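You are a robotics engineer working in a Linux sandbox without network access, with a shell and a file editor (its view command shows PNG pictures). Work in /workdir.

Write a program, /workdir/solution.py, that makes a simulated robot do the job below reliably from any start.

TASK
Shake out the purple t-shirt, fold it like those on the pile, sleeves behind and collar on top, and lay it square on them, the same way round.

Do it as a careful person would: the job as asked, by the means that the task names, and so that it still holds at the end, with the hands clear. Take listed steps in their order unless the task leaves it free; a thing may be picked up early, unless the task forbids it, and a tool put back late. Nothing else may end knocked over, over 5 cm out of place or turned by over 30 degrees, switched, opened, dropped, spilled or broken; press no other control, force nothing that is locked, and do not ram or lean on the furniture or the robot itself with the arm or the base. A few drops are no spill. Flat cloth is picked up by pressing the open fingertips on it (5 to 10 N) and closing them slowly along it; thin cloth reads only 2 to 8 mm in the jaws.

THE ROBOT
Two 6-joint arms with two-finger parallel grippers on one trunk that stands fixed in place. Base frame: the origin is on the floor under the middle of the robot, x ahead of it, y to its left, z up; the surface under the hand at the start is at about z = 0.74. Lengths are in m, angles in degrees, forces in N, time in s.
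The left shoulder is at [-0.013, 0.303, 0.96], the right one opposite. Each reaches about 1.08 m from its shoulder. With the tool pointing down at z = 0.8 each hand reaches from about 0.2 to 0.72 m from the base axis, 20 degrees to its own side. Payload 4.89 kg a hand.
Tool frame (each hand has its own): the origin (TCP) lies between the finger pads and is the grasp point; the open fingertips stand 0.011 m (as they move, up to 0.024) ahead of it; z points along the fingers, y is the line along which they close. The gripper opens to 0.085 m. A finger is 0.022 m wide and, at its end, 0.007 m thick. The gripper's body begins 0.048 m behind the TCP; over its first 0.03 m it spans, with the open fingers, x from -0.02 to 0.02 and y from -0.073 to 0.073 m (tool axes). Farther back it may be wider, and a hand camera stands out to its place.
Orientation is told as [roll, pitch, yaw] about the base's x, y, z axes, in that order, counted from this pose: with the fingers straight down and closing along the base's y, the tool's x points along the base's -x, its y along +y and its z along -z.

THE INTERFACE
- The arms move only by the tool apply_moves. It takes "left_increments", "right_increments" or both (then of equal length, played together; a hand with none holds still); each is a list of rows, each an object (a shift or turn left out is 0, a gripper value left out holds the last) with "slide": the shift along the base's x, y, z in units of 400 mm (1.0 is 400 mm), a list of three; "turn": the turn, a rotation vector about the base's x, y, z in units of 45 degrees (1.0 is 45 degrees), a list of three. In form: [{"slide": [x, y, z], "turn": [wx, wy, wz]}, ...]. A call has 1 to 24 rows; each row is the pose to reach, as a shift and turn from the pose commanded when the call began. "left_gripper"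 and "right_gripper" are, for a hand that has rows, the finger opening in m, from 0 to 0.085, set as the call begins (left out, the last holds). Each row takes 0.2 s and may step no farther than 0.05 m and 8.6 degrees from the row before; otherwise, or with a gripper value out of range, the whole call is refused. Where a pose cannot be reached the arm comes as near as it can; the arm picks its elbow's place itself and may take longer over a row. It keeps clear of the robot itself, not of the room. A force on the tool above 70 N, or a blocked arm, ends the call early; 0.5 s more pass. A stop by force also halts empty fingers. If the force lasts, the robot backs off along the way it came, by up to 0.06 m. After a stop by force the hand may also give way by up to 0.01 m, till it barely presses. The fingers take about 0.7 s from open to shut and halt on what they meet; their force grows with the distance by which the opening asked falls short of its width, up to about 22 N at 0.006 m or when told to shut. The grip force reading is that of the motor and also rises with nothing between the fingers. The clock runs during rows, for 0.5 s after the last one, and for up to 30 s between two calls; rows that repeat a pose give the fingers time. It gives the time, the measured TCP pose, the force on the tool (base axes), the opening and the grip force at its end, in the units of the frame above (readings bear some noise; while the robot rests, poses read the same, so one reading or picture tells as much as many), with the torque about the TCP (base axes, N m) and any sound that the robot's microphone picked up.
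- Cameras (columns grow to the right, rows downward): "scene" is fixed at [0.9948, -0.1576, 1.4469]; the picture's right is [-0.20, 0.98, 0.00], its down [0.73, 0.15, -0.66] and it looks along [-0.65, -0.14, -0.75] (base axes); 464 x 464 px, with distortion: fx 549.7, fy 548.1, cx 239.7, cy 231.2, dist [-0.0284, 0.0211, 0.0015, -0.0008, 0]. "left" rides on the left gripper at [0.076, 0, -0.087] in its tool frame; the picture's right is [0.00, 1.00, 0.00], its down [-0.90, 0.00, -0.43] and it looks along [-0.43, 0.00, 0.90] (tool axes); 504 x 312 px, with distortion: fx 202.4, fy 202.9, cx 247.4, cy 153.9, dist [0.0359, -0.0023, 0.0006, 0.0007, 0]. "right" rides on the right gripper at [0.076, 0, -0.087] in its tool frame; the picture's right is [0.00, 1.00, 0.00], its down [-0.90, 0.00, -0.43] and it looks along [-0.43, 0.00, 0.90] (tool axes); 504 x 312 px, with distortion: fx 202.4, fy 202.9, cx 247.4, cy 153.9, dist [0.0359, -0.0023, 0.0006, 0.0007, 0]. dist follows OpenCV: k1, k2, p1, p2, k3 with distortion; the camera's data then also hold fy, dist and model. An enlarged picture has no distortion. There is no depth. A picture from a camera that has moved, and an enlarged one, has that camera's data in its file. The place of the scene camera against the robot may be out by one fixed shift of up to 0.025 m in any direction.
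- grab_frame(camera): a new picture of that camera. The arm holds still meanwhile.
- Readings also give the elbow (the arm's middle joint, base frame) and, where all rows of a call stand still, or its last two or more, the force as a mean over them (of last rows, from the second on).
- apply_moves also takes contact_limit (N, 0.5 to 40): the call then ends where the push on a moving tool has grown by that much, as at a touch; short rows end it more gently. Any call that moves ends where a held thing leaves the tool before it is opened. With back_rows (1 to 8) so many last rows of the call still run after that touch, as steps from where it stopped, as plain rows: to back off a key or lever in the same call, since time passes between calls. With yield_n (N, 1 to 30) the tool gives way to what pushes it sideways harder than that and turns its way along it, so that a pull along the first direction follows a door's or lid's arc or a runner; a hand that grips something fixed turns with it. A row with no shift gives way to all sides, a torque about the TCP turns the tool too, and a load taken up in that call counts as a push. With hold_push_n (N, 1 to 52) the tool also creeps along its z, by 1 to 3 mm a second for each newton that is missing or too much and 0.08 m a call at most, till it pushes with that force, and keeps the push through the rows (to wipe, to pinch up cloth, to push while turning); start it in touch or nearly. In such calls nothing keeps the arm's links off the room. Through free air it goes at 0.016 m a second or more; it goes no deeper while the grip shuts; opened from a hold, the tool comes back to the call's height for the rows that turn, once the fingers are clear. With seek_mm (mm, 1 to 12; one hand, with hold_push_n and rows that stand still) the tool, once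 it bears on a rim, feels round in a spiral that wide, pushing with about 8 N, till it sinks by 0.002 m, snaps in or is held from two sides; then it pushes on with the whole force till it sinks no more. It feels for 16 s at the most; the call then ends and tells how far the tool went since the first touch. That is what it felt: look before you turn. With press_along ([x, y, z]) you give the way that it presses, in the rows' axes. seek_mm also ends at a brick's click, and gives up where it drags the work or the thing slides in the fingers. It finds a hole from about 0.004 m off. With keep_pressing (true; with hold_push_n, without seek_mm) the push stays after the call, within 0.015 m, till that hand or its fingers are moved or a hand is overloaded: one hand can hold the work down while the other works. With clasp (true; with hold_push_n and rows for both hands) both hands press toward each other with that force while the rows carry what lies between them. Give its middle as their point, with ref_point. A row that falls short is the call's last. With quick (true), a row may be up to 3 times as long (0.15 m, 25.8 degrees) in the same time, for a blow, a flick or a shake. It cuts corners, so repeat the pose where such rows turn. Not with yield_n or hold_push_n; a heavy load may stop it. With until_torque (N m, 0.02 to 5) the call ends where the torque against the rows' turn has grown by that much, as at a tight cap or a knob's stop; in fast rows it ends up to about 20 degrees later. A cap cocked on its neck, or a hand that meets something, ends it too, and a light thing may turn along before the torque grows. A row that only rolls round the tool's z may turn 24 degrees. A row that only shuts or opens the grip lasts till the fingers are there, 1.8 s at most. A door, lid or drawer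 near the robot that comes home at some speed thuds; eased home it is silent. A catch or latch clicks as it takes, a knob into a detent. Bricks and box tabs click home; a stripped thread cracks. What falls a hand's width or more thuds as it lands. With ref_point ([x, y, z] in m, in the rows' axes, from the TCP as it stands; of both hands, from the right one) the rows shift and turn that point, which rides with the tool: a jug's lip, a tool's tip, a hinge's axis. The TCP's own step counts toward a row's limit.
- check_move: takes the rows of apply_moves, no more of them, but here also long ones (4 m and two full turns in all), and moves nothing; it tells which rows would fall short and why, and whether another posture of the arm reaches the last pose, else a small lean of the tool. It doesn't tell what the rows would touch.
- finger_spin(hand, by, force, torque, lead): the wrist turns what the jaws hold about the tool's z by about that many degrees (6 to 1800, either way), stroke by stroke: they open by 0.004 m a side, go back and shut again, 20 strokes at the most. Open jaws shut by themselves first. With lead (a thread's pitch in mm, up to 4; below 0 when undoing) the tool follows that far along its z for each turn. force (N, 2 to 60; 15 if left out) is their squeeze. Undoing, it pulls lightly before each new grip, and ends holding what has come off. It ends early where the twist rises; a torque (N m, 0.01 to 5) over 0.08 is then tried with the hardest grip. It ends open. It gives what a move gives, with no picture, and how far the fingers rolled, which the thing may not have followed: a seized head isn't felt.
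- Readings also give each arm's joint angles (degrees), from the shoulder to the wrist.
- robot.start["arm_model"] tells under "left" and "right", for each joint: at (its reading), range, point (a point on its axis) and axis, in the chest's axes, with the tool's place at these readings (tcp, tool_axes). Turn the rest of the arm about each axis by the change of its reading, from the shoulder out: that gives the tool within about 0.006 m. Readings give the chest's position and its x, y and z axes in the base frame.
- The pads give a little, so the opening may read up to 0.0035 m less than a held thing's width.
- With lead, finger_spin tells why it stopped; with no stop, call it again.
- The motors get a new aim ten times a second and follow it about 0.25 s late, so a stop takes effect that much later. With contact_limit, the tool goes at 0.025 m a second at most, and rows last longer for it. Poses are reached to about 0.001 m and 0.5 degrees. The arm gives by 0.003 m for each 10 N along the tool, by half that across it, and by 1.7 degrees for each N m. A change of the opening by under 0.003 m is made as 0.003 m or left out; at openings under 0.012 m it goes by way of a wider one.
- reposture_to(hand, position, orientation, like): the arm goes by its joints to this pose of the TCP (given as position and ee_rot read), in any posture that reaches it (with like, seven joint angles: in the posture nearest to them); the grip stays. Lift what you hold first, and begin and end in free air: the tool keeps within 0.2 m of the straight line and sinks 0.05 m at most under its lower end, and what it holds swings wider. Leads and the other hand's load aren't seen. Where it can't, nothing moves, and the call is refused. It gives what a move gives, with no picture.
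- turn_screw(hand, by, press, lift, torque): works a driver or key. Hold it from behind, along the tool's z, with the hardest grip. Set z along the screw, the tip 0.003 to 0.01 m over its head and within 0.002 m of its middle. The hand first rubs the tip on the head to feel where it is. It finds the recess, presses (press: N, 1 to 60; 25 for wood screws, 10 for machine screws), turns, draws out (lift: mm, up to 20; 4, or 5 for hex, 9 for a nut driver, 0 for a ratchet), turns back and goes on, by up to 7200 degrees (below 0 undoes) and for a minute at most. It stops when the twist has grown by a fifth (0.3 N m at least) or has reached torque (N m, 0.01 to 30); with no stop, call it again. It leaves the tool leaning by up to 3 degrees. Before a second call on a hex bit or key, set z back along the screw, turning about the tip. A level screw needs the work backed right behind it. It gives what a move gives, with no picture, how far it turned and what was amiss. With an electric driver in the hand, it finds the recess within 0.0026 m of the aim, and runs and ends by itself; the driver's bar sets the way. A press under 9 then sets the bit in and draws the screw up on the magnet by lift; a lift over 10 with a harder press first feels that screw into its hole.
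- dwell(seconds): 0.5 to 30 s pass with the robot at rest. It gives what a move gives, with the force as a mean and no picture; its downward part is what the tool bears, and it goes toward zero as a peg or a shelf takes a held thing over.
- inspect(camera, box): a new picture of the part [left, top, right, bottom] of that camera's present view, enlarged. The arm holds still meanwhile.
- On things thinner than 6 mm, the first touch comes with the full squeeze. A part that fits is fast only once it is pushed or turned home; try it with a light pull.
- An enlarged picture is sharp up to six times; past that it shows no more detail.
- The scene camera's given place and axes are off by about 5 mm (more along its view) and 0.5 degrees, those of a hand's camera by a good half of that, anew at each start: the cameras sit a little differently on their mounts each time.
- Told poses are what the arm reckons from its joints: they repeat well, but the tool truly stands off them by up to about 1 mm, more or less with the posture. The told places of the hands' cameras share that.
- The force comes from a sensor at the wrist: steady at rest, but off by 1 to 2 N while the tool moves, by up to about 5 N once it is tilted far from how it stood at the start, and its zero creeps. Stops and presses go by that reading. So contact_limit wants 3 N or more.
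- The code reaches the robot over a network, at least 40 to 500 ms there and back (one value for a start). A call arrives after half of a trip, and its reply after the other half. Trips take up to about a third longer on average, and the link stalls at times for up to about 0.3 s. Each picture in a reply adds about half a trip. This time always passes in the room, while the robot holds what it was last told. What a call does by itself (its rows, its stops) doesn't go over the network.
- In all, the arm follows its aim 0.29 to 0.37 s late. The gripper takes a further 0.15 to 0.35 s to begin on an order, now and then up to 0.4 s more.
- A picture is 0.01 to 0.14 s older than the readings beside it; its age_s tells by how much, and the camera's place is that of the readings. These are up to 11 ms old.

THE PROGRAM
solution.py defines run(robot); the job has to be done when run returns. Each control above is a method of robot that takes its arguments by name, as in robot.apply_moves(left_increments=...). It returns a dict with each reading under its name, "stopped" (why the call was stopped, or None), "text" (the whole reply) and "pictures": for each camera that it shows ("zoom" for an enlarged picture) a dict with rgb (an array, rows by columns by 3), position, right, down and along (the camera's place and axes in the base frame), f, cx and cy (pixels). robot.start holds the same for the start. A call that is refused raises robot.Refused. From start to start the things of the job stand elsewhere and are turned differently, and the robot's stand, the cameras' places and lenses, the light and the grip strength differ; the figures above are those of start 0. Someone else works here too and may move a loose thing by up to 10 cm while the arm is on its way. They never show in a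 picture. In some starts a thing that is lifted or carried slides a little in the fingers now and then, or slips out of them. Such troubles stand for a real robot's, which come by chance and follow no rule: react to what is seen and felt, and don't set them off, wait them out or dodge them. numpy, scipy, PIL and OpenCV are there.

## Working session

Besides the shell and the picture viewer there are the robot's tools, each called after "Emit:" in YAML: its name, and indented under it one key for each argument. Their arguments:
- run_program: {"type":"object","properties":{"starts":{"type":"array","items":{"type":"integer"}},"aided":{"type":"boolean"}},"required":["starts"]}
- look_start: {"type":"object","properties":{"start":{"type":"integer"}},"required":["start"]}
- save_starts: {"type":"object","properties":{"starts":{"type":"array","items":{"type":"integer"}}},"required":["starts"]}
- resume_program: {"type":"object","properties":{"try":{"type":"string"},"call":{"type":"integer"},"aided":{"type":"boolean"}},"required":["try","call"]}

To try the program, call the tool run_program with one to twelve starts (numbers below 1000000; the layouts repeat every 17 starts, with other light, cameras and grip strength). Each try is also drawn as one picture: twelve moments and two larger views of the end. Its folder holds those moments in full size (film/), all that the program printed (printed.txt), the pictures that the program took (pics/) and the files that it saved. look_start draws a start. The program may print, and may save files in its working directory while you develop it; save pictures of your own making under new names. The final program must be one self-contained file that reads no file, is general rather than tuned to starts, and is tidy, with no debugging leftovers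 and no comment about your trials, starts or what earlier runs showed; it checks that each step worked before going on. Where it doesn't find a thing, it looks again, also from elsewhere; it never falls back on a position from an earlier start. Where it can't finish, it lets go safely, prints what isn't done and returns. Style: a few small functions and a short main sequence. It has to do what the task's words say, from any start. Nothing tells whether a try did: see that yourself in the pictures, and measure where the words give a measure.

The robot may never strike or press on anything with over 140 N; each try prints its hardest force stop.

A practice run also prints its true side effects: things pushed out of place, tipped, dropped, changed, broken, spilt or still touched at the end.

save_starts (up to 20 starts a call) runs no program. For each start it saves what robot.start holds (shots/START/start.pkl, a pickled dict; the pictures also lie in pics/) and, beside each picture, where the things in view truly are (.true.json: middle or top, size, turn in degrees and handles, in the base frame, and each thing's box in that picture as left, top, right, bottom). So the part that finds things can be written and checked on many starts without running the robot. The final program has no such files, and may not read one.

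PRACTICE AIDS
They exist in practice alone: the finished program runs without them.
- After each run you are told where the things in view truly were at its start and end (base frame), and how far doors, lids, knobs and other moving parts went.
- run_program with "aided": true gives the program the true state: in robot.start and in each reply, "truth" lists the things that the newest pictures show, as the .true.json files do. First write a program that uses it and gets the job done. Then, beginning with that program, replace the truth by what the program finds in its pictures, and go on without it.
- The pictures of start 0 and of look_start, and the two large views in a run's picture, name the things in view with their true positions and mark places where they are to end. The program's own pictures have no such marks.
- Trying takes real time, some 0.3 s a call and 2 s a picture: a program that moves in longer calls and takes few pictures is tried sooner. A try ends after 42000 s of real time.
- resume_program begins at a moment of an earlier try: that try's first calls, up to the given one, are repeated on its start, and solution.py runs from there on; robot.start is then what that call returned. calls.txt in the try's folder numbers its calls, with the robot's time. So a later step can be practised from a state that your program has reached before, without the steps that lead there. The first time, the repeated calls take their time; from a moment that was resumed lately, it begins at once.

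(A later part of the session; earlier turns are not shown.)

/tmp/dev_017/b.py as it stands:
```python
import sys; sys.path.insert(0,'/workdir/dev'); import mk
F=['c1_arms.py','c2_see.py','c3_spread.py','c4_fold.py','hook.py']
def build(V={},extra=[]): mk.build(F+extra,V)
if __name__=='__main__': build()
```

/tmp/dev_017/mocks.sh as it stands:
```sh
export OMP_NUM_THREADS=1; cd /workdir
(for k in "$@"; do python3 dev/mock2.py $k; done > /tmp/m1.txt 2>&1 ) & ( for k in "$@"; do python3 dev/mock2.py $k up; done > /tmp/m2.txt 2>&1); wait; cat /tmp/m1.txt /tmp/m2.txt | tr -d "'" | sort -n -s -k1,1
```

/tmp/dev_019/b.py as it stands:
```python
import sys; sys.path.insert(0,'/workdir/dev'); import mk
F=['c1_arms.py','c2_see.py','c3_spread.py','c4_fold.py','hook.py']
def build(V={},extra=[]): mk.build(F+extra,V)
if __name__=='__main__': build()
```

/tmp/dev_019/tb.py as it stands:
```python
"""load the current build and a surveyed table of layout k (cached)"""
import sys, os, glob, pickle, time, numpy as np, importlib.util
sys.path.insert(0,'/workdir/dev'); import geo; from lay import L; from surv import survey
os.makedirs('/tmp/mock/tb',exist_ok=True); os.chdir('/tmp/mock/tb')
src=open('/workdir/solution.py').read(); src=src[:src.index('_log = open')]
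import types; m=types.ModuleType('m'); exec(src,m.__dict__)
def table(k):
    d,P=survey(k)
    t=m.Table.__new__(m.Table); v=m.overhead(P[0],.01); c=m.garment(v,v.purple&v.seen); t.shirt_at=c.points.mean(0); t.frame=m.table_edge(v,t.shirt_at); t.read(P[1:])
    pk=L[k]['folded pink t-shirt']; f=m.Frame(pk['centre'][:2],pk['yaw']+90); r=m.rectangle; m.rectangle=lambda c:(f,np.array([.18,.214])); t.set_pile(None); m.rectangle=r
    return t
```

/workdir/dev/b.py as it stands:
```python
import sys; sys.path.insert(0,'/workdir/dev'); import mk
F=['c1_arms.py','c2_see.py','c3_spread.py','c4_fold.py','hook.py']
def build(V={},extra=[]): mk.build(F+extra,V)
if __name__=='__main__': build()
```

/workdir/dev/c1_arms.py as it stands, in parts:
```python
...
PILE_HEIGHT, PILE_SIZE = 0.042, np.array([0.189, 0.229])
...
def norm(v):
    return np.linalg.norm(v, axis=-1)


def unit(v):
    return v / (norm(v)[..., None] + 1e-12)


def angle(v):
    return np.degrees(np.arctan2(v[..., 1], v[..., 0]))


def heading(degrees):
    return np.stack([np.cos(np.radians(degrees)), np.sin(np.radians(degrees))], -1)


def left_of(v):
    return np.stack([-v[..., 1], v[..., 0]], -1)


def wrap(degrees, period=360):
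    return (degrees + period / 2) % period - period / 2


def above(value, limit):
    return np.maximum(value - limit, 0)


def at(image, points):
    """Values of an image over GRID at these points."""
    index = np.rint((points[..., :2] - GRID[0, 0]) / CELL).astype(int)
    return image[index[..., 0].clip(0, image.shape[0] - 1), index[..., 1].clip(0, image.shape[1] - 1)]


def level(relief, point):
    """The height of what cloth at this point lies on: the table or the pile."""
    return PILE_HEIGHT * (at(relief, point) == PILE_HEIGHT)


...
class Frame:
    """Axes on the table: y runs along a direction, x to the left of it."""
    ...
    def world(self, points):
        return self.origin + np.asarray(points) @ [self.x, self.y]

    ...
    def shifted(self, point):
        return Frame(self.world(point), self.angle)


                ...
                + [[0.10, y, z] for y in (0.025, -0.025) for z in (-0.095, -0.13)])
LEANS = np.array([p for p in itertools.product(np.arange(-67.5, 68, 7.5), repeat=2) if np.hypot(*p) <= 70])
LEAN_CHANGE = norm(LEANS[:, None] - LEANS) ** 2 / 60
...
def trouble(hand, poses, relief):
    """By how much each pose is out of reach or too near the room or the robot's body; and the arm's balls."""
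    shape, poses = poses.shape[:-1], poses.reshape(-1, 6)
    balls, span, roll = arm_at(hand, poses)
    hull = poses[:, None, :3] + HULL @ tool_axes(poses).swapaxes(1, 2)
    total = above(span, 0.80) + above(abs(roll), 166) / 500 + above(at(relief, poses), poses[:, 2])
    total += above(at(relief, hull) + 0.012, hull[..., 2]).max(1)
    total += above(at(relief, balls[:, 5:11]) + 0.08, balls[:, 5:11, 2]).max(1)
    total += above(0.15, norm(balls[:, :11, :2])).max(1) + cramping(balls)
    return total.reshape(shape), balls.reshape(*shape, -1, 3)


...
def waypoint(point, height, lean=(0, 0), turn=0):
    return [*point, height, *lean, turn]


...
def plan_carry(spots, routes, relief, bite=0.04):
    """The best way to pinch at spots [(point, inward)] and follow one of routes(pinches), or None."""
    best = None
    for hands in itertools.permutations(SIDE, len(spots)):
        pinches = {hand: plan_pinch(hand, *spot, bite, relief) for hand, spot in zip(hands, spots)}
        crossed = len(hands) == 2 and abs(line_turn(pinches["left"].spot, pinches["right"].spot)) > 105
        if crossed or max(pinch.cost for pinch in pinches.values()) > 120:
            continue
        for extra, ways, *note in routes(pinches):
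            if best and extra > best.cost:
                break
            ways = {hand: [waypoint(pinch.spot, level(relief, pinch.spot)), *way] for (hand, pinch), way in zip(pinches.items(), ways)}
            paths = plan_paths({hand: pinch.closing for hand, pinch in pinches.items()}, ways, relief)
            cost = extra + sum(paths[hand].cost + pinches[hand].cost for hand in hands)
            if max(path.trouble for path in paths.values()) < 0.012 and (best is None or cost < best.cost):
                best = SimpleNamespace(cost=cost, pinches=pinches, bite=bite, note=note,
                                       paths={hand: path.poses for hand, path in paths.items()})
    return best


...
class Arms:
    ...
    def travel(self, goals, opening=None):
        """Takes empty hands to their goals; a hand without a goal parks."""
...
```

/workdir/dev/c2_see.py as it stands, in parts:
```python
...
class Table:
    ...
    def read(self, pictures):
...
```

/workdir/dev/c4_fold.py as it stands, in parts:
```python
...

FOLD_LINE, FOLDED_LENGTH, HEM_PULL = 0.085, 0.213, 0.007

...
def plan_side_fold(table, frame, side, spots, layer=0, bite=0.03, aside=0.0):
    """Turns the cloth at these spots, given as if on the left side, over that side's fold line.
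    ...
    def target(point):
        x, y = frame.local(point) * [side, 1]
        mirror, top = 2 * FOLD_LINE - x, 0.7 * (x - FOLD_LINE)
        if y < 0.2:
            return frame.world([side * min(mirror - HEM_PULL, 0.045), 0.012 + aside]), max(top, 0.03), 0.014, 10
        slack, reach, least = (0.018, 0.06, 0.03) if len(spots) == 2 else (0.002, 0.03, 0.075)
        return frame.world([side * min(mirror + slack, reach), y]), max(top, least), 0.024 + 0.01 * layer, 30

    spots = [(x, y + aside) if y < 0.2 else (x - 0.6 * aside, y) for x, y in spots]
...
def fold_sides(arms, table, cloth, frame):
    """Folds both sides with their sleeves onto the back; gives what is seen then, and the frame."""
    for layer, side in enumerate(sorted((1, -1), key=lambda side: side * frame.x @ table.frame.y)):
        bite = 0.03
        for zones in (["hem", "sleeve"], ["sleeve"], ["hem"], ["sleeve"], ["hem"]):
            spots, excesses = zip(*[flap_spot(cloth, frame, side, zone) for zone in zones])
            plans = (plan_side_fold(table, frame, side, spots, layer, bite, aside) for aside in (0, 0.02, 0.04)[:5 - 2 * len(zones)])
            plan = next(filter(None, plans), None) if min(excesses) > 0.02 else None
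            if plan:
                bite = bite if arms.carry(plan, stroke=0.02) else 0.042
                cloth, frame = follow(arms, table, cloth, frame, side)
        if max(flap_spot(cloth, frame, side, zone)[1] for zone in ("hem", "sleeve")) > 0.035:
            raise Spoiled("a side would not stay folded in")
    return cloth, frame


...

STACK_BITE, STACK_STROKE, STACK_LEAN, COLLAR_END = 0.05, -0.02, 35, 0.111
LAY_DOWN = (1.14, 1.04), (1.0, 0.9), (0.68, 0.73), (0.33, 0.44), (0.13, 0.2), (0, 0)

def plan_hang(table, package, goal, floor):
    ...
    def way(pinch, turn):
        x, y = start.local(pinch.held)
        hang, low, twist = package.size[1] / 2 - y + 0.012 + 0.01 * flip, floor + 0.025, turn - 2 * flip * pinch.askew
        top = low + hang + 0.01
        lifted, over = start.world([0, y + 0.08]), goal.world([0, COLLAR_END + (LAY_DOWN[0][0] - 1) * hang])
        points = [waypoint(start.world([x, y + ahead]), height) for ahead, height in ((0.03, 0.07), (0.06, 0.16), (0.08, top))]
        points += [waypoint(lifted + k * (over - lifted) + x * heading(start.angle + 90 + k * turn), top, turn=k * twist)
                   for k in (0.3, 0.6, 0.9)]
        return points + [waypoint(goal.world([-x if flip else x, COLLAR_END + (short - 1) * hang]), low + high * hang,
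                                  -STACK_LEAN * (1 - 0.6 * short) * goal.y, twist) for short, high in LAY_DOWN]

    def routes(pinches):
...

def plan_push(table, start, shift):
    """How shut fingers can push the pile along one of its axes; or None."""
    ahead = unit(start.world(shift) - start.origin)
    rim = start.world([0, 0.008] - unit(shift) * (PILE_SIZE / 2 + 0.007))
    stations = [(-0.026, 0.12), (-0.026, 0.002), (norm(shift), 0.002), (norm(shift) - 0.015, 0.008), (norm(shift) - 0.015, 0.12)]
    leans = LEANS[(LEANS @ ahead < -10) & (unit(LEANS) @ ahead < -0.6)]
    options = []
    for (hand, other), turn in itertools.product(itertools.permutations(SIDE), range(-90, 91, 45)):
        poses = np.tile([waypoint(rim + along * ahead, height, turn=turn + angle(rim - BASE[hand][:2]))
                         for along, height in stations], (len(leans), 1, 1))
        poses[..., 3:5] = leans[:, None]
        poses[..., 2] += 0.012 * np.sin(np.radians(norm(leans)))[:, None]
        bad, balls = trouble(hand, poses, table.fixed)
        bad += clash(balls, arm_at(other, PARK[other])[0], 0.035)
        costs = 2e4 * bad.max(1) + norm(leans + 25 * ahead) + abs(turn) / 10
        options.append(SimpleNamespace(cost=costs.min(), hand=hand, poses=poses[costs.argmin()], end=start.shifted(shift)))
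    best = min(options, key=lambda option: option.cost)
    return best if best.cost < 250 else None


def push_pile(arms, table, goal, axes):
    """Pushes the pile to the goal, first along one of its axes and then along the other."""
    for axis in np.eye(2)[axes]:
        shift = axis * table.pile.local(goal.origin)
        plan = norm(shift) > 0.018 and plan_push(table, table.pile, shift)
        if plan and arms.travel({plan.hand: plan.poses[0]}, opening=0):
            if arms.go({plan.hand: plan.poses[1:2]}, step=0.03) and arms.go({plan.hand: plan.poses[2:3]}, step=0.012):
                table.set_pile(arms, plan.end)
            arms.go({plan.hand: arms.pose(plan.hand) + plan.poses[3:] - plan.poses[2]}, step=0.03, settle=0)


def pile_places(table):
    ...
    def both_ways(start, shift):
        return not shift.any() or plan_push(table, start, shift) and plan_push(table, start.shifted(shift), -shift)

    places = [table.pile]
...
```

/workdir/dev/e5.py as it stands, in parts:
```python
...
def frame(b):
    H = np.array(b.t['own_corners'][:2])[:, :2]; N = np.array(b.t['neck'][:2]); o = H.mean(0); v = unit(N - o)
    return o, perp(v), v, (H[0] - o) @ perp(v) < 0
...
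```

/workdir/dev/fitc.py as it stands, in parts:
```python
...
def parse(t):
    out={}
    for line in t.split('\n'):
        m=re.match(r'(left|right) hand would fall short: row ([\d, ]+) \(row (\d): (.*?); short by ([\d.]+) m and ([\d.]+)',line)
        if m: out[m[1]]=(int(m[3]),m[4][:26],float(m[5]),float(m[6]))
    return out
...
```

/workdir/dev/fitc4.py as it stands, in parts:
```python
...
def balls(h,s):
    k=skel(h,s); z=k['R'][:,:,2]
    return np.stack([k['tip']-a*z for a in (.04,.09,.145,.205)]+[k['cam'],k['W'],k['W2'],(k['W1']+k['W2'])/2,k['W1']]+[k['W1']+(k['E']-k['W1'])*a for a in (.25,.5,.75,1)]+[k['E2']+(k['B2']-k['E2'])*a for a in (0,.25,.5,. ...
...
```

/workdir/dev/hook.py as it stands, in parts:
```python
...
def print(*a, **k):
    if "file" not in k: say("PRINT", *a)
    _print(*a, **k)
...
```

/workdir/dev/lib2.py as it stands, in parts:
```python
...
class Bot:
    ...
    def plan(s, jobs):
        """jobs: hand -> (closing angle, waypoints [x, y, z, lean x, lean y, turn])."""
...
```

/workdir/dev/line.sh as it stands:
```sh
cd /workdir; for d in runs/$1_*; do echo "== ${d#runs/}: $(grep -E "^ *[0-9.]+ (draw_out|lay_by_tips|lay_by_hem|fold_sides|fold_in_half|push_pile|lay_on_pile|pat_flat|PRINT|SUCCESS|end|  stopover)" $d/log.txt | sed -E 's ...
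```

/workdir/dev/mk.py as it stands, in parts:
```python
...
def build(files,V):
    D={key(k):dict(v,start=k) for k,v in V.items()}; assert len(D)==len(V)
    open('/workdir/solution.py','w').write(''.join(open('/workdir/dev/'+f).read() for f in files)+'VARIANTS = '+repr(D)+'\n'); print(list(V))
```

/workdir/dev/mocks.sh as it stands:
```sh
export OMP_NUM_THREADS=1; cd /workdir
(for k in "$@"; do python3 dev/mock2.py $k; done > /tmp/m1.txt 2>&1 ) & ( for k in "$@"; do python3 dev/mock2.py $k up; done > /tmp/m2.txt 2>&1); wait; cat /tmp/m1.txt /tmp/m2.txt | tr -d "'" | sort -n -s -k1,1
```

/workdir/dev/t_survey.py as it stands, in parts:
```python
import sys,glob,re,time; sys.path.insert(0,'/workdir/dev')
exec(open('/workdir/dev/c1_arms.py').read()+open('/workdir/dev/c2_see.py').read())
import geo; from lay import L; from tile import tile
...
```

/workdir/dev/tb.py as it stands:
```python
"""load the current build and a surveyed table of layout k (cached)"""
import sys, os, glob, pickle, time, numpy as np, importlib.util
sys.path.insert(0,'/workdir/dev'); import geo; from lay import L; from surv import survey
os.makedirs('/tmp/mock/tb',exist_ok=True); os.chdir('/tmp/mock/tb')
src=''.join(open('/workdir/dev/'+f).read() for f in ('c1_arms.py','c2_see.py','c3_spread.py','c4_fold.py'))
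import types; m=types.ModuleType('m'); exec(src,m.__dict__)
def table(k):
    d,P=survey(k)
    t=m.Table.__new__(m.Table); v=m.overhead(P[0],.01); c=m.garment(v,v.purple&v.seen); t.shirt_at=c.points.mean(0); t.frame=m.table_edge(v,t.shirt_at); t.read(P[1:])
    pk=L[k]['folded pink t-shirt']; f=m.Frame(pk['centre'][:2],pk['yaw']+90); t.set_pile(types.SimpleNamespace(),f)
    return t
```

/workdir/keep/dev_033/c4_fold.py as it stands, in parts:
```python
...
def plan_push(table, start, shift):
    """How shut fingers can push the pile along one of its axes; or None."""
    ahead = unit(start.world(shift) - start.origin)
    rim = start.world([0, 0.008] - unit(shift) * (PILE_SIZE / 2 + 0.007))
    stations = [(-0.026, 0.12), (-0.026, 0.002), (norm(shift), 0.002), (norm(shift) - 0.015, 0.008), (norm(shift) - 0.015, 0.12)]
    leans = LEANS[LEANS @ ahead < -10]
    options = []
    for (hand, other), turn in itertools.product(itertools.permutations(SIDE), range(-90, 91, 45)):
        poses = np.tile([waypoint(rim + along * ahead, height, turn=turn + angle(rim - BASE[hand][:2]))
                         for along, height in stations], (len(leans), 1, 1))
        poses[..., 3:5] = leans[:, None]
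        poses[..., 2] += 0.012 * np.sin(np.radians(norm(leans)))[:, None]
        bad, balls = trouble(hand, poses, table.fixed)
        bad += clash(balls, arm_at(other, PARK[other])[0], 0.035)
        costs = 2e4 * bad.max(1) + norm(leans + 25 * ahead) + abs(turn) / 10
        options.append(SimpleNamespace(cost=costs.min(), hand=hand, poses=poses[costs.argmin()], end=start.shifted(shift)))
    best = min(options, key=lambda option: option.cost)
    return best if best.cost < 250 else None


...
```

```bash
cd /workdir; python3 - <<'E'
import re
def sub(f,a,b):
    s=open(f).read(); assert s.count(a)==1,(f,a,s.count(a)); open(f,'w').write(s.replace(a,b))
c1,c4='dev/c1_arms.py','dev/c4_fold.py'
sub(c1,"""LEANS = np.array(""","""WRIST_RIM = 0.055 * heading(np.arange(0, 360, 60))
LEANS = np.array(""")
sub(c1,"""    total += above(at(relief, balls[:, 5:11]) + 0.08, balls[:, 5:11, 2]).max(1)
""","""    total += above(at(relief, balls[:, 5:11, None, :2] + WRIST_RIM).max(2) + 0.08, balls[:, 5:11, 2]).max(1)
""")
sub(c1,"""            ways = {hand: [waypoint(pinch.spot, level(relief, pinch.spot)), *way] for (hand, pinch), way in zip(pinches.items(), ways)}
""","""            ways = {hand: [waypoint(pinch.spot, level(relief, pinch.spot), way[0][3:5]), *way]
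                    for (hand, pinch), way in zip(pinches.items(), ways)}
""")
sub(c4,"FOLD_LINE, FOLDED_LENGTH, HEM_PULL = 0.085, 0.213, 0.007","FOLD_LINE, FOLDED_LENGTH = 0.085, 0.213")
sub(c4,"""        mirror, top = 2 * FOLD_LINE - x, 0.7 * (x - FOLD_LINE)
        if y < 0.2:
            return frame.world([side * min(mirror - HEM_PULL, 0.045), 0.012 + aside]), max(top, 0.03), 0.014, 10
        slack, reach, least = (0.018, 0.06, 0.03) if len(spots) == 2 else (0.002, 0.03, 0.075)
        return frame.world([side * min(mirror + slack, reach), y]), max(top, least), 0.024 + 0.01 * layer, 30
""","""        mirror, flap, alone = 2 * FOLD_LINE - x, x - FOLD_LINE, len(spots) == 1
        if y < 0.2:
            end = min(mirror + (-0.005 if alone else 0.003), 0.047)
            return frame.world([side * end, 0.012 + aside]), max(0.85 * flap, 0.035), 0.014, 10
        slack, reach, least = (-0.012 - 0.3 * above(y, 0.31), 0.03, 0.075) if alone else (0.006, 0.06, 0.03)
        return frame.world([side * np.clip(mirror + slack, -0.05, reach), y]), max(0.7 * flap, least), 0.024 + 0.01 * layer, 30
""")
sub(c4,"""            plans = (plan_side_fold(table, frame, side, spots, layer, bite, aside) for aside in (0, 0.02, 0.04)[:5 - 2 * len(zones)])
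""","""            asides = (0, 0.02, 0.04, 0.07) if len(zones) == 1 else (0,)
            plans = (plan_side_fold(table, frame, side, spots, layer, bite, aside) for aside in asides)
""")
sub(c4,"STACK_BITE, STACK_STROKE, STACK_LEAN, COLLAR_END = 0.05, -0.02, 35, 0.111","STACK_BITE, STACK_STROKE, STACK_LEAN, SPLAY, COLLAR_END = 0.05, -0.02, 35, 15, 0.111")
sub(c4,"""        top = low + hang + 0.01
        lifted, over = start.world([0, y + 0.08]), goal.world([0, COLLAR_END + (LAY_DOWN[0][0] - 1) * hang])
        points = [waypoint(start.world([x, y + ahead]), height) for ahead, height in ((0.03, 0.07), (0.06, 0.16), (0.08, top))]
        points += [waypoint(lifted + k * (over - lifted) + x * heading(start.angle + 90 + k * turn), top, turn=k * twist)
                   for k in (0.3, 0.6, 0.9)]
        return points + [waypoint(goal.world([-x if flip else x, COLLAR_END + (short - 1) * hang]), low + high * hang,
                                  -STACK_LEAN * (1 - 0.6 * short) * goal.y, twist) for short, high in LAY_DOWN]
""","""        top, out = low + hang + 0.01, {k: np.sign(x) * heading(start.angle + 90 + k * turn) for k in (0, 0.3, 0.6, 0.9, 1)}
        lifted, over = start.world([0, y + 0.08]), goal.world([0, COLLAR_END + (LAY_DOWN[0][0] - 1) * hang])
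        points = [waypoint(start.world([x, y + ahead]), height, SPLAY * out[0])
                  for ahead, height in ((0.03, 0.07), (0.06, 0.16), (0.08, top))]
        points += [waypoint(lifted + k * (over - lifted) + abs(x) * out[k], top, SPLAY * out[k], k * twist) for k in (0.3, 0.6, 0.9)]
        return points + [waypoint(goal.world([0, COLLAR_END + (short - 1) * hang]) + abs(x) * out[1], low + high * hang,
                                  SPLAY * out[1] - STACK_LEAN * (1 - 0.6 * short) * goal.y, twist) for short, high in LAY_DOWN]
""")
sub(c4,'''def plan_push(table, start, shift):
    """How shut fingers can push the pile along one of its axes; or None."""
    ahead = unit(start.world(shift) - start.origin)
    rim = start.world([0, 0.008] - unit(shift) * (PILE_SIZE / 2 + 0.007))
''','''def plan_push(table, start, shift, steer=0.0):
    """How shut fingers can push the pile along one of its axes. They push off its middle to steer it by this angle."""
    ahead, degrees_per_offset = unit(start.world(shift) - start.origin), 5000 * norm(shift)
    offset = np.clip(0.7 * steer / degrees_per_offset, -0.02, 0.02)
    rim = start.world([0, 0.008] - unit(shift) * (PILE_SIZE / 2 + 0.007)) - offset * left_of(ahead)
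    end = Frame(start.world(shift) + 0.1 * np.radians(offset * degrees_per_offset) * left_of(ahead), start.angle + offset * degrees_per_offset)
''')
sub(c4,"leans = LEANS[(LEANS @ ahead < -10) & (unit(LEANS) @ ahead < -0.6)]","leans = LEANS[LEANS @ ahead < -10]")
sub(c4,"""        costs = 2e4 * bad.max(1) + norm(leans + 25 * ahead) + abs(turn) / 10
        options.append(SimpleNamespace(cost=costs.min(), hand=hand, poses=poses[costs.argmin()], end=start.shifted(shift)))
    best = min(options, key=lambda option: option.cost)
    return best if best.cost < 250 else None
""","""        costs = 2e4 * bad.max(1) + norm(leans + 25 * ahead) + abs(turn) / 10 + EASY_PUSH * (unit(leans) @ ahead > -0.6)
        options.append(SimpleNamespace(cost=costs.min(), hand=hand, poses=poses[costs.argmin()], end=end))
    return min(options, key=lambda option: option.cost)
""")
sub(c4,"""        plan = norm(shift) > 0.018 and plan_push(table, table.pile, shift)
        if plan and arms.travel(""","""        plan = norm(shift) > 0.018 and plan_push(table, table.pile, shift, wrap(goal.angle - table.pile.angle))
        if plan and plan.cost < HARD_PUSH and arms.travel(""")
sub(c4,"""        return not shift.any() or plan_push(table, start, shift) and plan_push(table, start.shifted(shift), -shift)
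""","""        return not shift.any() or all(plan_push(table, *push).cost < EASY_PUSH for push in ((start, shift), (start.shifted(shift), -shift)))
""")
sub(c4,"LAY_DOWN = (","EASY_PUSH, HARD_PUSH = 250, 500\nLAY_DOWN = (")
E
cat dev/t_hang.py; cat dev/mock2.py | head -80
```

```text
from tb import *
from types import SimpleNamespace as NS
S=np.array([.178,.208])
def show(p): return p and (round(p.cost),[(h[0],int(p.pinches[h].askew),int(m.norm(q[0,3:5])),int(m.norm(q[:,3:5]).max()),int(m.norm(q[-1,3:5]))) for h,q in p.paths.items()])
def pushes(t,g):
    x,y=t.pile.local(g.origin).round(3); L=[(t.pile,[x,0]),(t.pile.shifted([x,0]),[0,y]),(g,[0,-y]),(t.pile.shifted([x,0]),[-x,0])]
    return [(lambda o:o and (o.hand[0],round(o.cost)))(m.plan_push(t,f,np.array(s))) for f,s in L if any(s)]
def pack(f,down,S=S): return NS(frame=f,size=S,corners=m.mirrored([[S[0]/2-.022,.019-S[1]/2]]),face_down=down)
if __name__=='__main__':
  for k in map(int,sys.argv[1:]):
    t=table(k); t0=time.time(); G=m.pile_places(t)
    print(k,'pile',t.frame.local(t.pile.origin).round(2),'goals',[(100*t.pile.local(g.origin)).round().astype(int).tolist() for g in G],round(time.time()-t0,1))
    for side in (1,-1):
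        t0=time.time(); P=m.folding_places(t,side)
        print('   places',side,[(round(c),(100*t.frame.local(f.origin)).round().astype(int).tolist(),round(m.wrap(f.angle-t.frame.angle))) for c,f in P[:5]],round(time.time()-t0))
        f=P[0][1]; pk=m.Frame(f.world([0,.32]),f.angle); t0=time.time()
        p=m.plan_delivery(t,pack(pk,True),G)
        print('  ',side,'package',t.frame.local(pk.origin).round(2),round(m.wrap(pk.angle)),end=' ')
        if not p:
            s=m.plan_stopover(t,pack(pk,True),G); print('STOP',show(s),s and (t.frame.local(s.note[0].origin).round(2),round(m.wrap(s.note[0].angle)),t.frame.local(s.note[0].world([[.07,-.125],[-.07,-.125]]))[:,1].round(3)),end=' ')
            p=s and m.plan_delivery(t,pack(s.note[0],False,S+[0,.015]),G)
        print(show(p),p and (t.pile.local(p.note[0].origin).round(2),pushes(t,p.note[0])),round(time.time()-t0,1),'s',flush=True)
"""kinematic mock: real survey pictures, then a scripted drawn shirt; checks planners and bugs"""
import sys, os, glob, pickle, json, time, numpy as np, cv2, importlib.util
sys.path.insert(0,'/workdir/dev'); import geo, mock1; from lay import L
from scipy.spatial.transform import Rotation as Rot
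FLAT=mock1.FLAT; R0=mock1.R0
k=int(sys.argv[1]); os.makedirs(f'/tmp/mock/{k}{"u"*(len(sys.argv)>2)}',exist_ok=True); os.chdir(f'/tmp/mock/{k}{"u"*(len(sys.argv)>2)}')
sp=importlib.util.spec_from_file_location('m','/workdir/solution.py'); m=importlib.util.module_from_spec(sp); sp.loader.exec_module(m)
from surv import survey; d,P=survey(k)
pk=L[k]['folded pink t-shirt']; PILE=m.Frame(pk['centre'][:2],pk['yaw']+90); RECT=np.array([(.09,-.11),(.09,.11),(-.09,.11),(-.09,-.11)])
W=dict(poly=None,frame=None,bear=None,q=list(P))
class Robot(mock1.Robot):
    def apply_moves(s,**a): return dict(super().apply_moves(**a),stopped=None,text='')
    def grab_frame(s,camera):
        if camera=='scene': return dict(pictures={camera:s.start['pictures'][camera]})
        if W['q']: return dict(pictures={camera:W['q'].pop(0)})
        p=dict(s.start['pictures'][camera]); R=Rot.from_euler('xyz',s.st[camera+'_ee_rot'],degrees=True).as_matrix()@R0
        p.update(position=s.st[camera+'_position']+R@[.076,0,-.087],right=R@[0,1,0],down=R@[-.903,0,-.43],along=R@[-.43,0,.903])
        im=np.full((312,504,3),170,np.uint8)
        def draw(f,q,z,c):
            q=np.vstack([np.linspace(a,b,8) for a,b in zip(q,np.roll(q,-1,0))])
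            cv2.fillPoly(im,[np.nan_to_num(geo.project(p,np.c_[f.world(q),np.full(len(q),.74+z)])).round().astype(np.int32)],c)
        B=RECT*.3+[0,-.06]; draw(PILE,RECT,.03,(200,110,150)); draw(PILE,B,.03,(200,130,60))
        if W['poly'] is None:
            if m._S.tag=='' and W.get('pile'): return dict(pictures={camera:P[0]})
            W['pile']=1
        else:
            z=.052 if m.norm(W['frame'].origin-PILE.origin)<.02 else .008; draw(W['frame'],W['poly'],z,(135,100,180))
            if W['bear'] is not None: draw(W['frame'],B+W['bear'],z,(200,130,60))
        p['rgb']=im; return dict(pictures={camera:p})
def after(name,fn):
    f=getattr(m,name)
    def g(*a,**k):
        t=time.time(); o=f(*a,**k); fn(o,*a); (not o or time.time()-t>5) and print(f'{name}:{bool(o)}:{time.time()-t:.0f}s',end=' '); return o
    setattr(m,name,g)
def drawn(o,*a):
    if o: W.update(frame=o,poly=np.array([(0,-.03),(.04,.02),(.09,.2),(.06,.36),(0,.47),(-.07,.35),(-.05,.2),(-.03,.02)]),bear=None)
def tips(o,*a):
    if o: W.update(frame=m.Frame(o.world([0,.33]),o.angle+180),poly=np.minimum(FLAT,[1,.36]),bear=np.array([0,.25]) if len(sys.argv)>2 and len(a)<5 else None)
def hem(o,*a):
    if o: W.update(frame=m.Frame(o.world([0,-.015]),o.angle),poly=FLAT*[1,1]-np.outer(FLAT[:,0]*(abs(FLAT[:,0])>.22),[.1,0]),bear=None); print('lay',round(m.wrap(o.angle-a[1].frame.angle)),a[1].frame.local(o.origin).round(2),end=' ')
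after('draw_out',drawn); after('lay_by_tips',tips); after('lay_by_hem',hem)
_c=m.Arms.carry
def carry(s,plan,*a,**k):
    o=_c(s,plan,*a,**k); t=m._S.tag
    if t in('side','half','tug','placed'): print(t,plan and (''.join(h[0] for h in plan.paths),round(plan.cost))+tuple(f'{p.askew}>{plan.paths[h][-1,5]-plan.paths[h][0,5]:.0f}' for h,p in plan.pinches.items() if p.askew)+((round(list(plan.paths.values())[0][-1,5]-list(plan.paths.values())[0][0,5]),[int(m.norm(p[-1,3:5])) for p in plan.paths.values()]) if t in('tug','placed') else ()),end=' ')
    if o and t=='side':
        q=np.vstack([np.linspace(a,b,6) for a,b in zip(W['poly'],np.roll(W['poly'],-1,0))]) if len(W['poly'])<20 else W['poly']
        for p in plan.pinches.values():
            x,y=W['frame'].local(p.spot); side=np.sign(x); z=(q[:,1]<.17) if y<.16 else q[:,1]>=.17; q[z&(side*q[:,0]>.092),0]=side*.092
        W['poly']=q
    if o and t=='half': W.update(frame=m.Frame(W['frame'].world([0,.32]),W['frame'].angle),poly=RECT*[1,1.1],bear=None)
    if o and t=='placed': W.update(frame=plan.note[0],poly=RECT,bear=np.array([0,.02]))
    return o
m.Arms.carry=carry
_sp=m.Table.set_pile
def sp(t,a,f):
    global PILE
    if W['frame'] is not None and W['bear'] is not None and m.norm(W['frame'].origin-PILE.origin)<.02: W['frame']=f
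    PILE=f; _sp(t,a,f)
m.Table.set_pile=sp
r=Robot(int(d.split('start')[1]) if os.path.exists('/workdir/shots/'+d.split('start')[1]) else k,None); r.start['pictures']={c:geo.load(f'{d}/pics/000_{c}.png') for c in ('scene','left','right')}
m.LAST_START=0; m.V['cap']=1e5 ; m.stack=m._stack; print(k,end=' '); m.run(r); print('clock',r.st['clock'])
```

```bash
cd /workdir/dev; export OMP_NUM_THREADS=1; (python3 t_hang.py 0 2 11 > /tmp/h1.txt 2>&1 &  python3 t_hang.py 4 14 1 > /tmp/h2.txt 2>&1; wait); cat /tmp/h1.txt /tmp/h2.txt | cut -c1-330
```

```text
0 pile [-0.41  0.25] goals [[0, 0], [0, -3], [0, -6], [0, -9], [0, -12], [0, -15], [6, 0], [6, -3], [6, -6], [6, -9], [6, -12], [6, -15], [12, 0], [12, -3], [12, -6], [12, -9], [12, -12], [12, -15], [12, -18]] 2.5
   places 1 [(231, [-26, 22], 80), (263, [-27, 25], 90), (276, [-24, 25], 90), (285, [-23, 22], 80), (519, [-22, 25], 100)] 17
   1 package [0.06 0.27] 34 STOP (987, [('l', 0, 22, 38, 30), ('r', 0, 15, 30, 16)]) (array([0.05, 0.18]), -96, array([0.152, 0.044])) None None 52.1 s
   places -1 [(331, [14, 29], -100), (336, [12, 29], -100), (364, [15, 26], -90), (431, [17, 26], -90), (475, [17, 19], -80)] 14
   -1 package [-0.18  0.24] -146 STOP (595, [('r', 0, 15, 37, 37), ('l', 0, 22, 45, 45)]) (array([0.05, 0.13]), 64, array([0.11 , 0.242])) (531, [('l', 0, 15, 69, 33), ('r', 0, 15, 37, 37)]) (array([ 0.12, -0.18]), [('r', 4), ('r', 4), ('r', 4), ('r', 4)]) 45.8 s
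2 pile [-0.39  0.23] goals [[0, 0], [0, -3], [0, -6], [6, 0], [6, -3], [6, -6], [6, -9], [6, -12], [12, 0], [12, -3], [12, -6], [12, -9], [12, -12]] 1.7
   places 1 [(302, [-22, 29], 90), (308, [-25, 29], 90), (360, [-22, 29], 100), (375, [-22, 27], 80), (406, [-21, 19], 70)] 14
   1 package [0.1  0.29] 44 STOP (639, [('l', 0, 22, 38, 30), ('r', 0, 14, 29, 16)]) (array([0.03, 0.18]), -86, array([0.134, 0.044])) (512, [('l', 0, 7, 40, 30), ('r', 0, 29, 29, 0)]) (array([ 0.12, -0.12]), [('r', 4), ('r', 4), ('l', 16), ('r', 4)]) 40.8 s
   places -1 [(353, [16, 22], -80), (381, [18, 22], -80), (417, [18, 26], -90), (436, [14, 33], -110), (460, [16, 26], -90)] 15
   -1 package [-0.16  0.28] -126 STOP (439, [('r', 0, 15, 33, 33), ('l', 0, 22, 37, 37)]) (array([-0.03,  0.16]), 54, array([0.115, 0.253])) (395, [('l', 0, 14, 42, 37), ('r', 0, 14, 21, 0)]) (array([ 0.12, -0.12]), [('r', 4), ('r', 4), ('l', 16), ('r', 4)]) 33.3 s
11 pile [-0.4   0.23] goals [[0, 0], [0, -3], [0, -6], [0, -9], [0, -12], [6, 0], [6, -3], [6, -6], [6, -9], [6, -12], [12, 0], [12, -3], [12, -6], [12, -9], [12, -12], [12, -15]] 2.0
   places 1 [(206, [-26, 24], 80), (236, [-22, 18], 70), (249, [-23, 24], 80), (260, [-24, 27], 90), (266, [-27, 27], 90)] 15
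   1 package [0.06 0.29] 35 STOP (530, [('l', 0, 22, 33, 33), ('r', 0, 15, 30, 30)]) (array([-0.01,  0.17]), -105, array([0.166, 0.045])) (480, [('l', 0, 7, 54, 33), ('r', 0, 45, 45, 10)]) (array([ 0.  , -0.12]), [('r', 2), ('r', 11)]) 47.4 s
   places -1 [(302, [16, 22], -80), (305, [15, 26], -90), (307, [14, 23], -80), (343, [14, 29], -100), (351, [12, 29], -100)] 15
   -1 package [-0.15  0.28] -125 (341, [('r', 0, 14, 23, 23), ('l', 0, 22, 54, 43)]) (array([ 0.  , -0.12]), [('r', 2), ('r', 11)]) 1.8 s
4 pile [-0.37  0.23] goals [[0, 0], [6, 0], [12, 0], [12, -3], [12, -6], [12, -9]] 1.7
   places 1 [(496, [-19, 22], 90), (576, [-22, 21], 80), (596, [-22, 22], 90), (817, [-24, 20], 80), (851, [-18, 24], 100)] 15
   1 package [0.13 0.22] 45 STOP (911, [('l', 0, 14, 38, 38), ('r', 0, 14, 53, 53)]) (array([0.1 , 0.13]), 75, array([0.136, 0.258])) (461, [('l', 0, 15, 69, 37), ('r', 0, 22, 27, 27)]) (array([ 0.12, -0.09]), [('r', 2), ('r', 2), ('r', 54), ('r', 2)]) 19.0 s
   places -1 [(381, [18, 24], -90), (409, [20, 24], -90), (565, [18, 28], -100), (622, [20, 28], -100), (628, [20, 17], -80)] 14
   -1 package [-0.14  0.24] -135 STOP (514, [('r', 0, 14, 37, 37), ('l', 0, 22, 40, 40)]) (array([0.04, 0.12]), 55, array([0.076, 0.214])) (457, [('l', 0, 15, 67, 33), ('r', 0, 15, 38, 38)]) (array([ 0.12, -0.09]), [('r', 2), ('r', 2), ('r', 54), ('r', 2)]) 17.9 s
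14 pile [-0.37  0.19] goals [[0, 0], [0, -3], [0, -6], [6, 0], [6, -3], [6, -6], [12, 0], [12, -3], [12, -6]] 1.1
   places 1 [(221, [-22, 28], 90), (253, [-20, 28], 90), (297, [-18, 20], 70), (329, [-21, 29], 100), (342, [-19, 29], 100)] 17
   1 package [0.1  0.28] 45 STOP (551, [('l', 0, 15, 38, 30), ('r', 0, 22, 30, 23)]) (array([0.05, 0.19]), -85, array([0.141, 0.051])) (441, [('l', 0, 7, 60, 37), ('r', 0, 30, 30, 7)]) (array([-0.  , -0.06]), [('r', 4), ('r', 48)]) 26.2 s
   places -1 [(332, [17, 21], -80), (358, [19, 20], -80), (371, [17, 25], -90), (385, [19, 25], -90), (476, [15, 33], -100)] 16
   -1 package [-0.15  0.26] -125 (432, [('r', 0, 15, 21, 10), ('l', 0, 22, 58, 37)]) (array([-0.  , -0.06]), [('r', 4), ('r', 48)]) 1.4 s
1 pile [-0.4   0.25] goals [[0, 0], [0, -3], [0, -6], [0, -9], [0, -12], [0, -15], [6, 0], [6, -3], [6, -6], [6, -9], [6, -12], [6, -15], [6, -18], [12, 0], [12, -3], [12, -6], [12, -9], [12, -12], [12, -15], [12, -18]] 2.5
   places 1 [(121, [-8, 7], 0), (125, [-4, 8], -10), (169, [-8, 9], 0), (171, [-4, 11], -10), (203, [6, 10], -20)] 22
   1 package [-0.08  0.39] -1 STOP (159, [('l', 0, 14, 33, 33), ('r', 0, 14, 27, 23)]) (array([-0.19,  0.21]), -91, array([0.284, 0.144])) (121, [('l', 0, 14, 43, 37), ('r', 0, 22, 45, 45)]) (array([0., 0.]), []) 36.7 s
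   places -1 [(124, [-4, 47], -180), (140, [-4, 44], -180), (152, [-12, 47], 160), (153, [-11, 48], 170), (161, [-12, 45], 160)] 17
   -1 package [-0.04  0.15] 179 (50, [('r', 0, 14, 37, 37), ('l', 0, 14, 37, 37)]) (array([0., 0.]), []) 5.2 s
```

```bash
cd /workdir; for r in 033 034; do bash dev/line.sh $r | python3 -c "
import sys,re
for l in sys.stdin:
    s=int(re.search(r'start(\d+)',l)[1]); m=re.search(r'(\d+):sides',l); print(s,'layout',s%17,m and m[1],re.findall(r'(\d+):(?:SUCCESS|\*\*|Start)',l))
"; done; python3 dev/b.py; timeout 550 bash dev/mocks.sh 2 1 | cut -c1-700
```

```text
65 layout 14 140 ['340']
67 layout 16 274 ['511']
68 layout 0 640 []
70 layout 2 163 ['437']
71 layout 3 172 ['478']
72 layout 4 209 ['433']
73 layout 5 167 ['338', '623']
75 layout 7 316 ['501']
76 layout 8 195 ['361']
77 layout 9 160 ['314', '658']
78 layout 10 153 ['376']
79 layout 11 164 ['310']
34 layout 0 224 ['312']
35 layout 1 368 ['524']
36 layout 2 242 ['505']
37 layout 3 159 ['355', '355']
38 layout 4 210 ['470']
41 layout 7 397 ['609']
42 layout 8 162 ['222', '605']
43 layout 9 176 ['333', '700']
44 layout 10 142 ['426']
46 layout 12 250 ['494']
47 layout 13 134 ['374']
50 layout 16 236 ['434']
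[]
1 lay -70 [0.13 0.2 ] side (lr, 12) side (lr, 58, -40>80) half (lr, 104) placed (rl, 246, -139, [33, 37]) clock 209.5
1 lay -180 [-0.04  0.47] side (l, 5) side (l, 4) side (lr, 51) half (rl, 60) placed (rl, 61, -31, [37, 37]) clock 214.1
2 lay 100 [-0.22  0.29] side (rl, 111) side (r, 6) side (r, 3) half (lr, 142, -20>40) placed (lr, 710, 39, [33, 16]) placed (lr, 243, 42, [30, 7]) clock 293.5
2 lay -110 [0.14 0.33] side (lr, 187) side (r, 5) side (r, 2) half (rl, 216, 40>-80) placed (rl, 499, 49, [30, 30]) placed (lr, 144, -120, [37, 15]) clock 301.9
```

```bash
cd /workdir; cat dev/mk.py; python3 - <<'E'
import sys; sys.path.insert(0,'dev'); import b
b.build({s:dict(cap=560) for s in (65,70,72,76,77,79,34,36,38,42,43,47)})
E
grep -n "^VARIANTS" solution.py | cut -c1-400; python3 -c "import ast;ast.parse(open('solution.py').read())"
```

```text
import pickle
def key(k):
    sc=pickle.load(open(f'/workdir/shots/{k}/start.pkl','rb'))['pictures']['scene']; return str(round(float(sc['f'])+float(sc['position'][0]),3))
def build(files,V):
    D={key(k):dict(v,start=k) for k,v in V.items()}; assert len(D)==len(V)
    open('/workdir/solution.py','w').write(''.join(open('/workdir/dev/'+f).read() for f in files)+'VARIANTS = '+repr(D)+'\n'); print(list(V))
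[65, 70, 72, 76, 77, 79, 34, 36, 38, 42, 43, 47]
1331:VARIANTS = {'465.397': {'cap': 560, 'start': 65}, '519.483': {'cap': 560, 'start': 70}, '547.787': {'cap': 560, 'start': 72}, '495.713': {'cap': 560, 'start': 76}, '577.362': {'cap': 560, 'start': 77}, '494.907': {'cap': 560, 'start': 79}, '530.56': {'cap': 560, 'start': 34}, '539.624': {'cap': 560, 'start': 36}, '586.161': {'cap': 560, 'start': 38}, '610.197': {'cap': 560, 'start': 42}, '494
```

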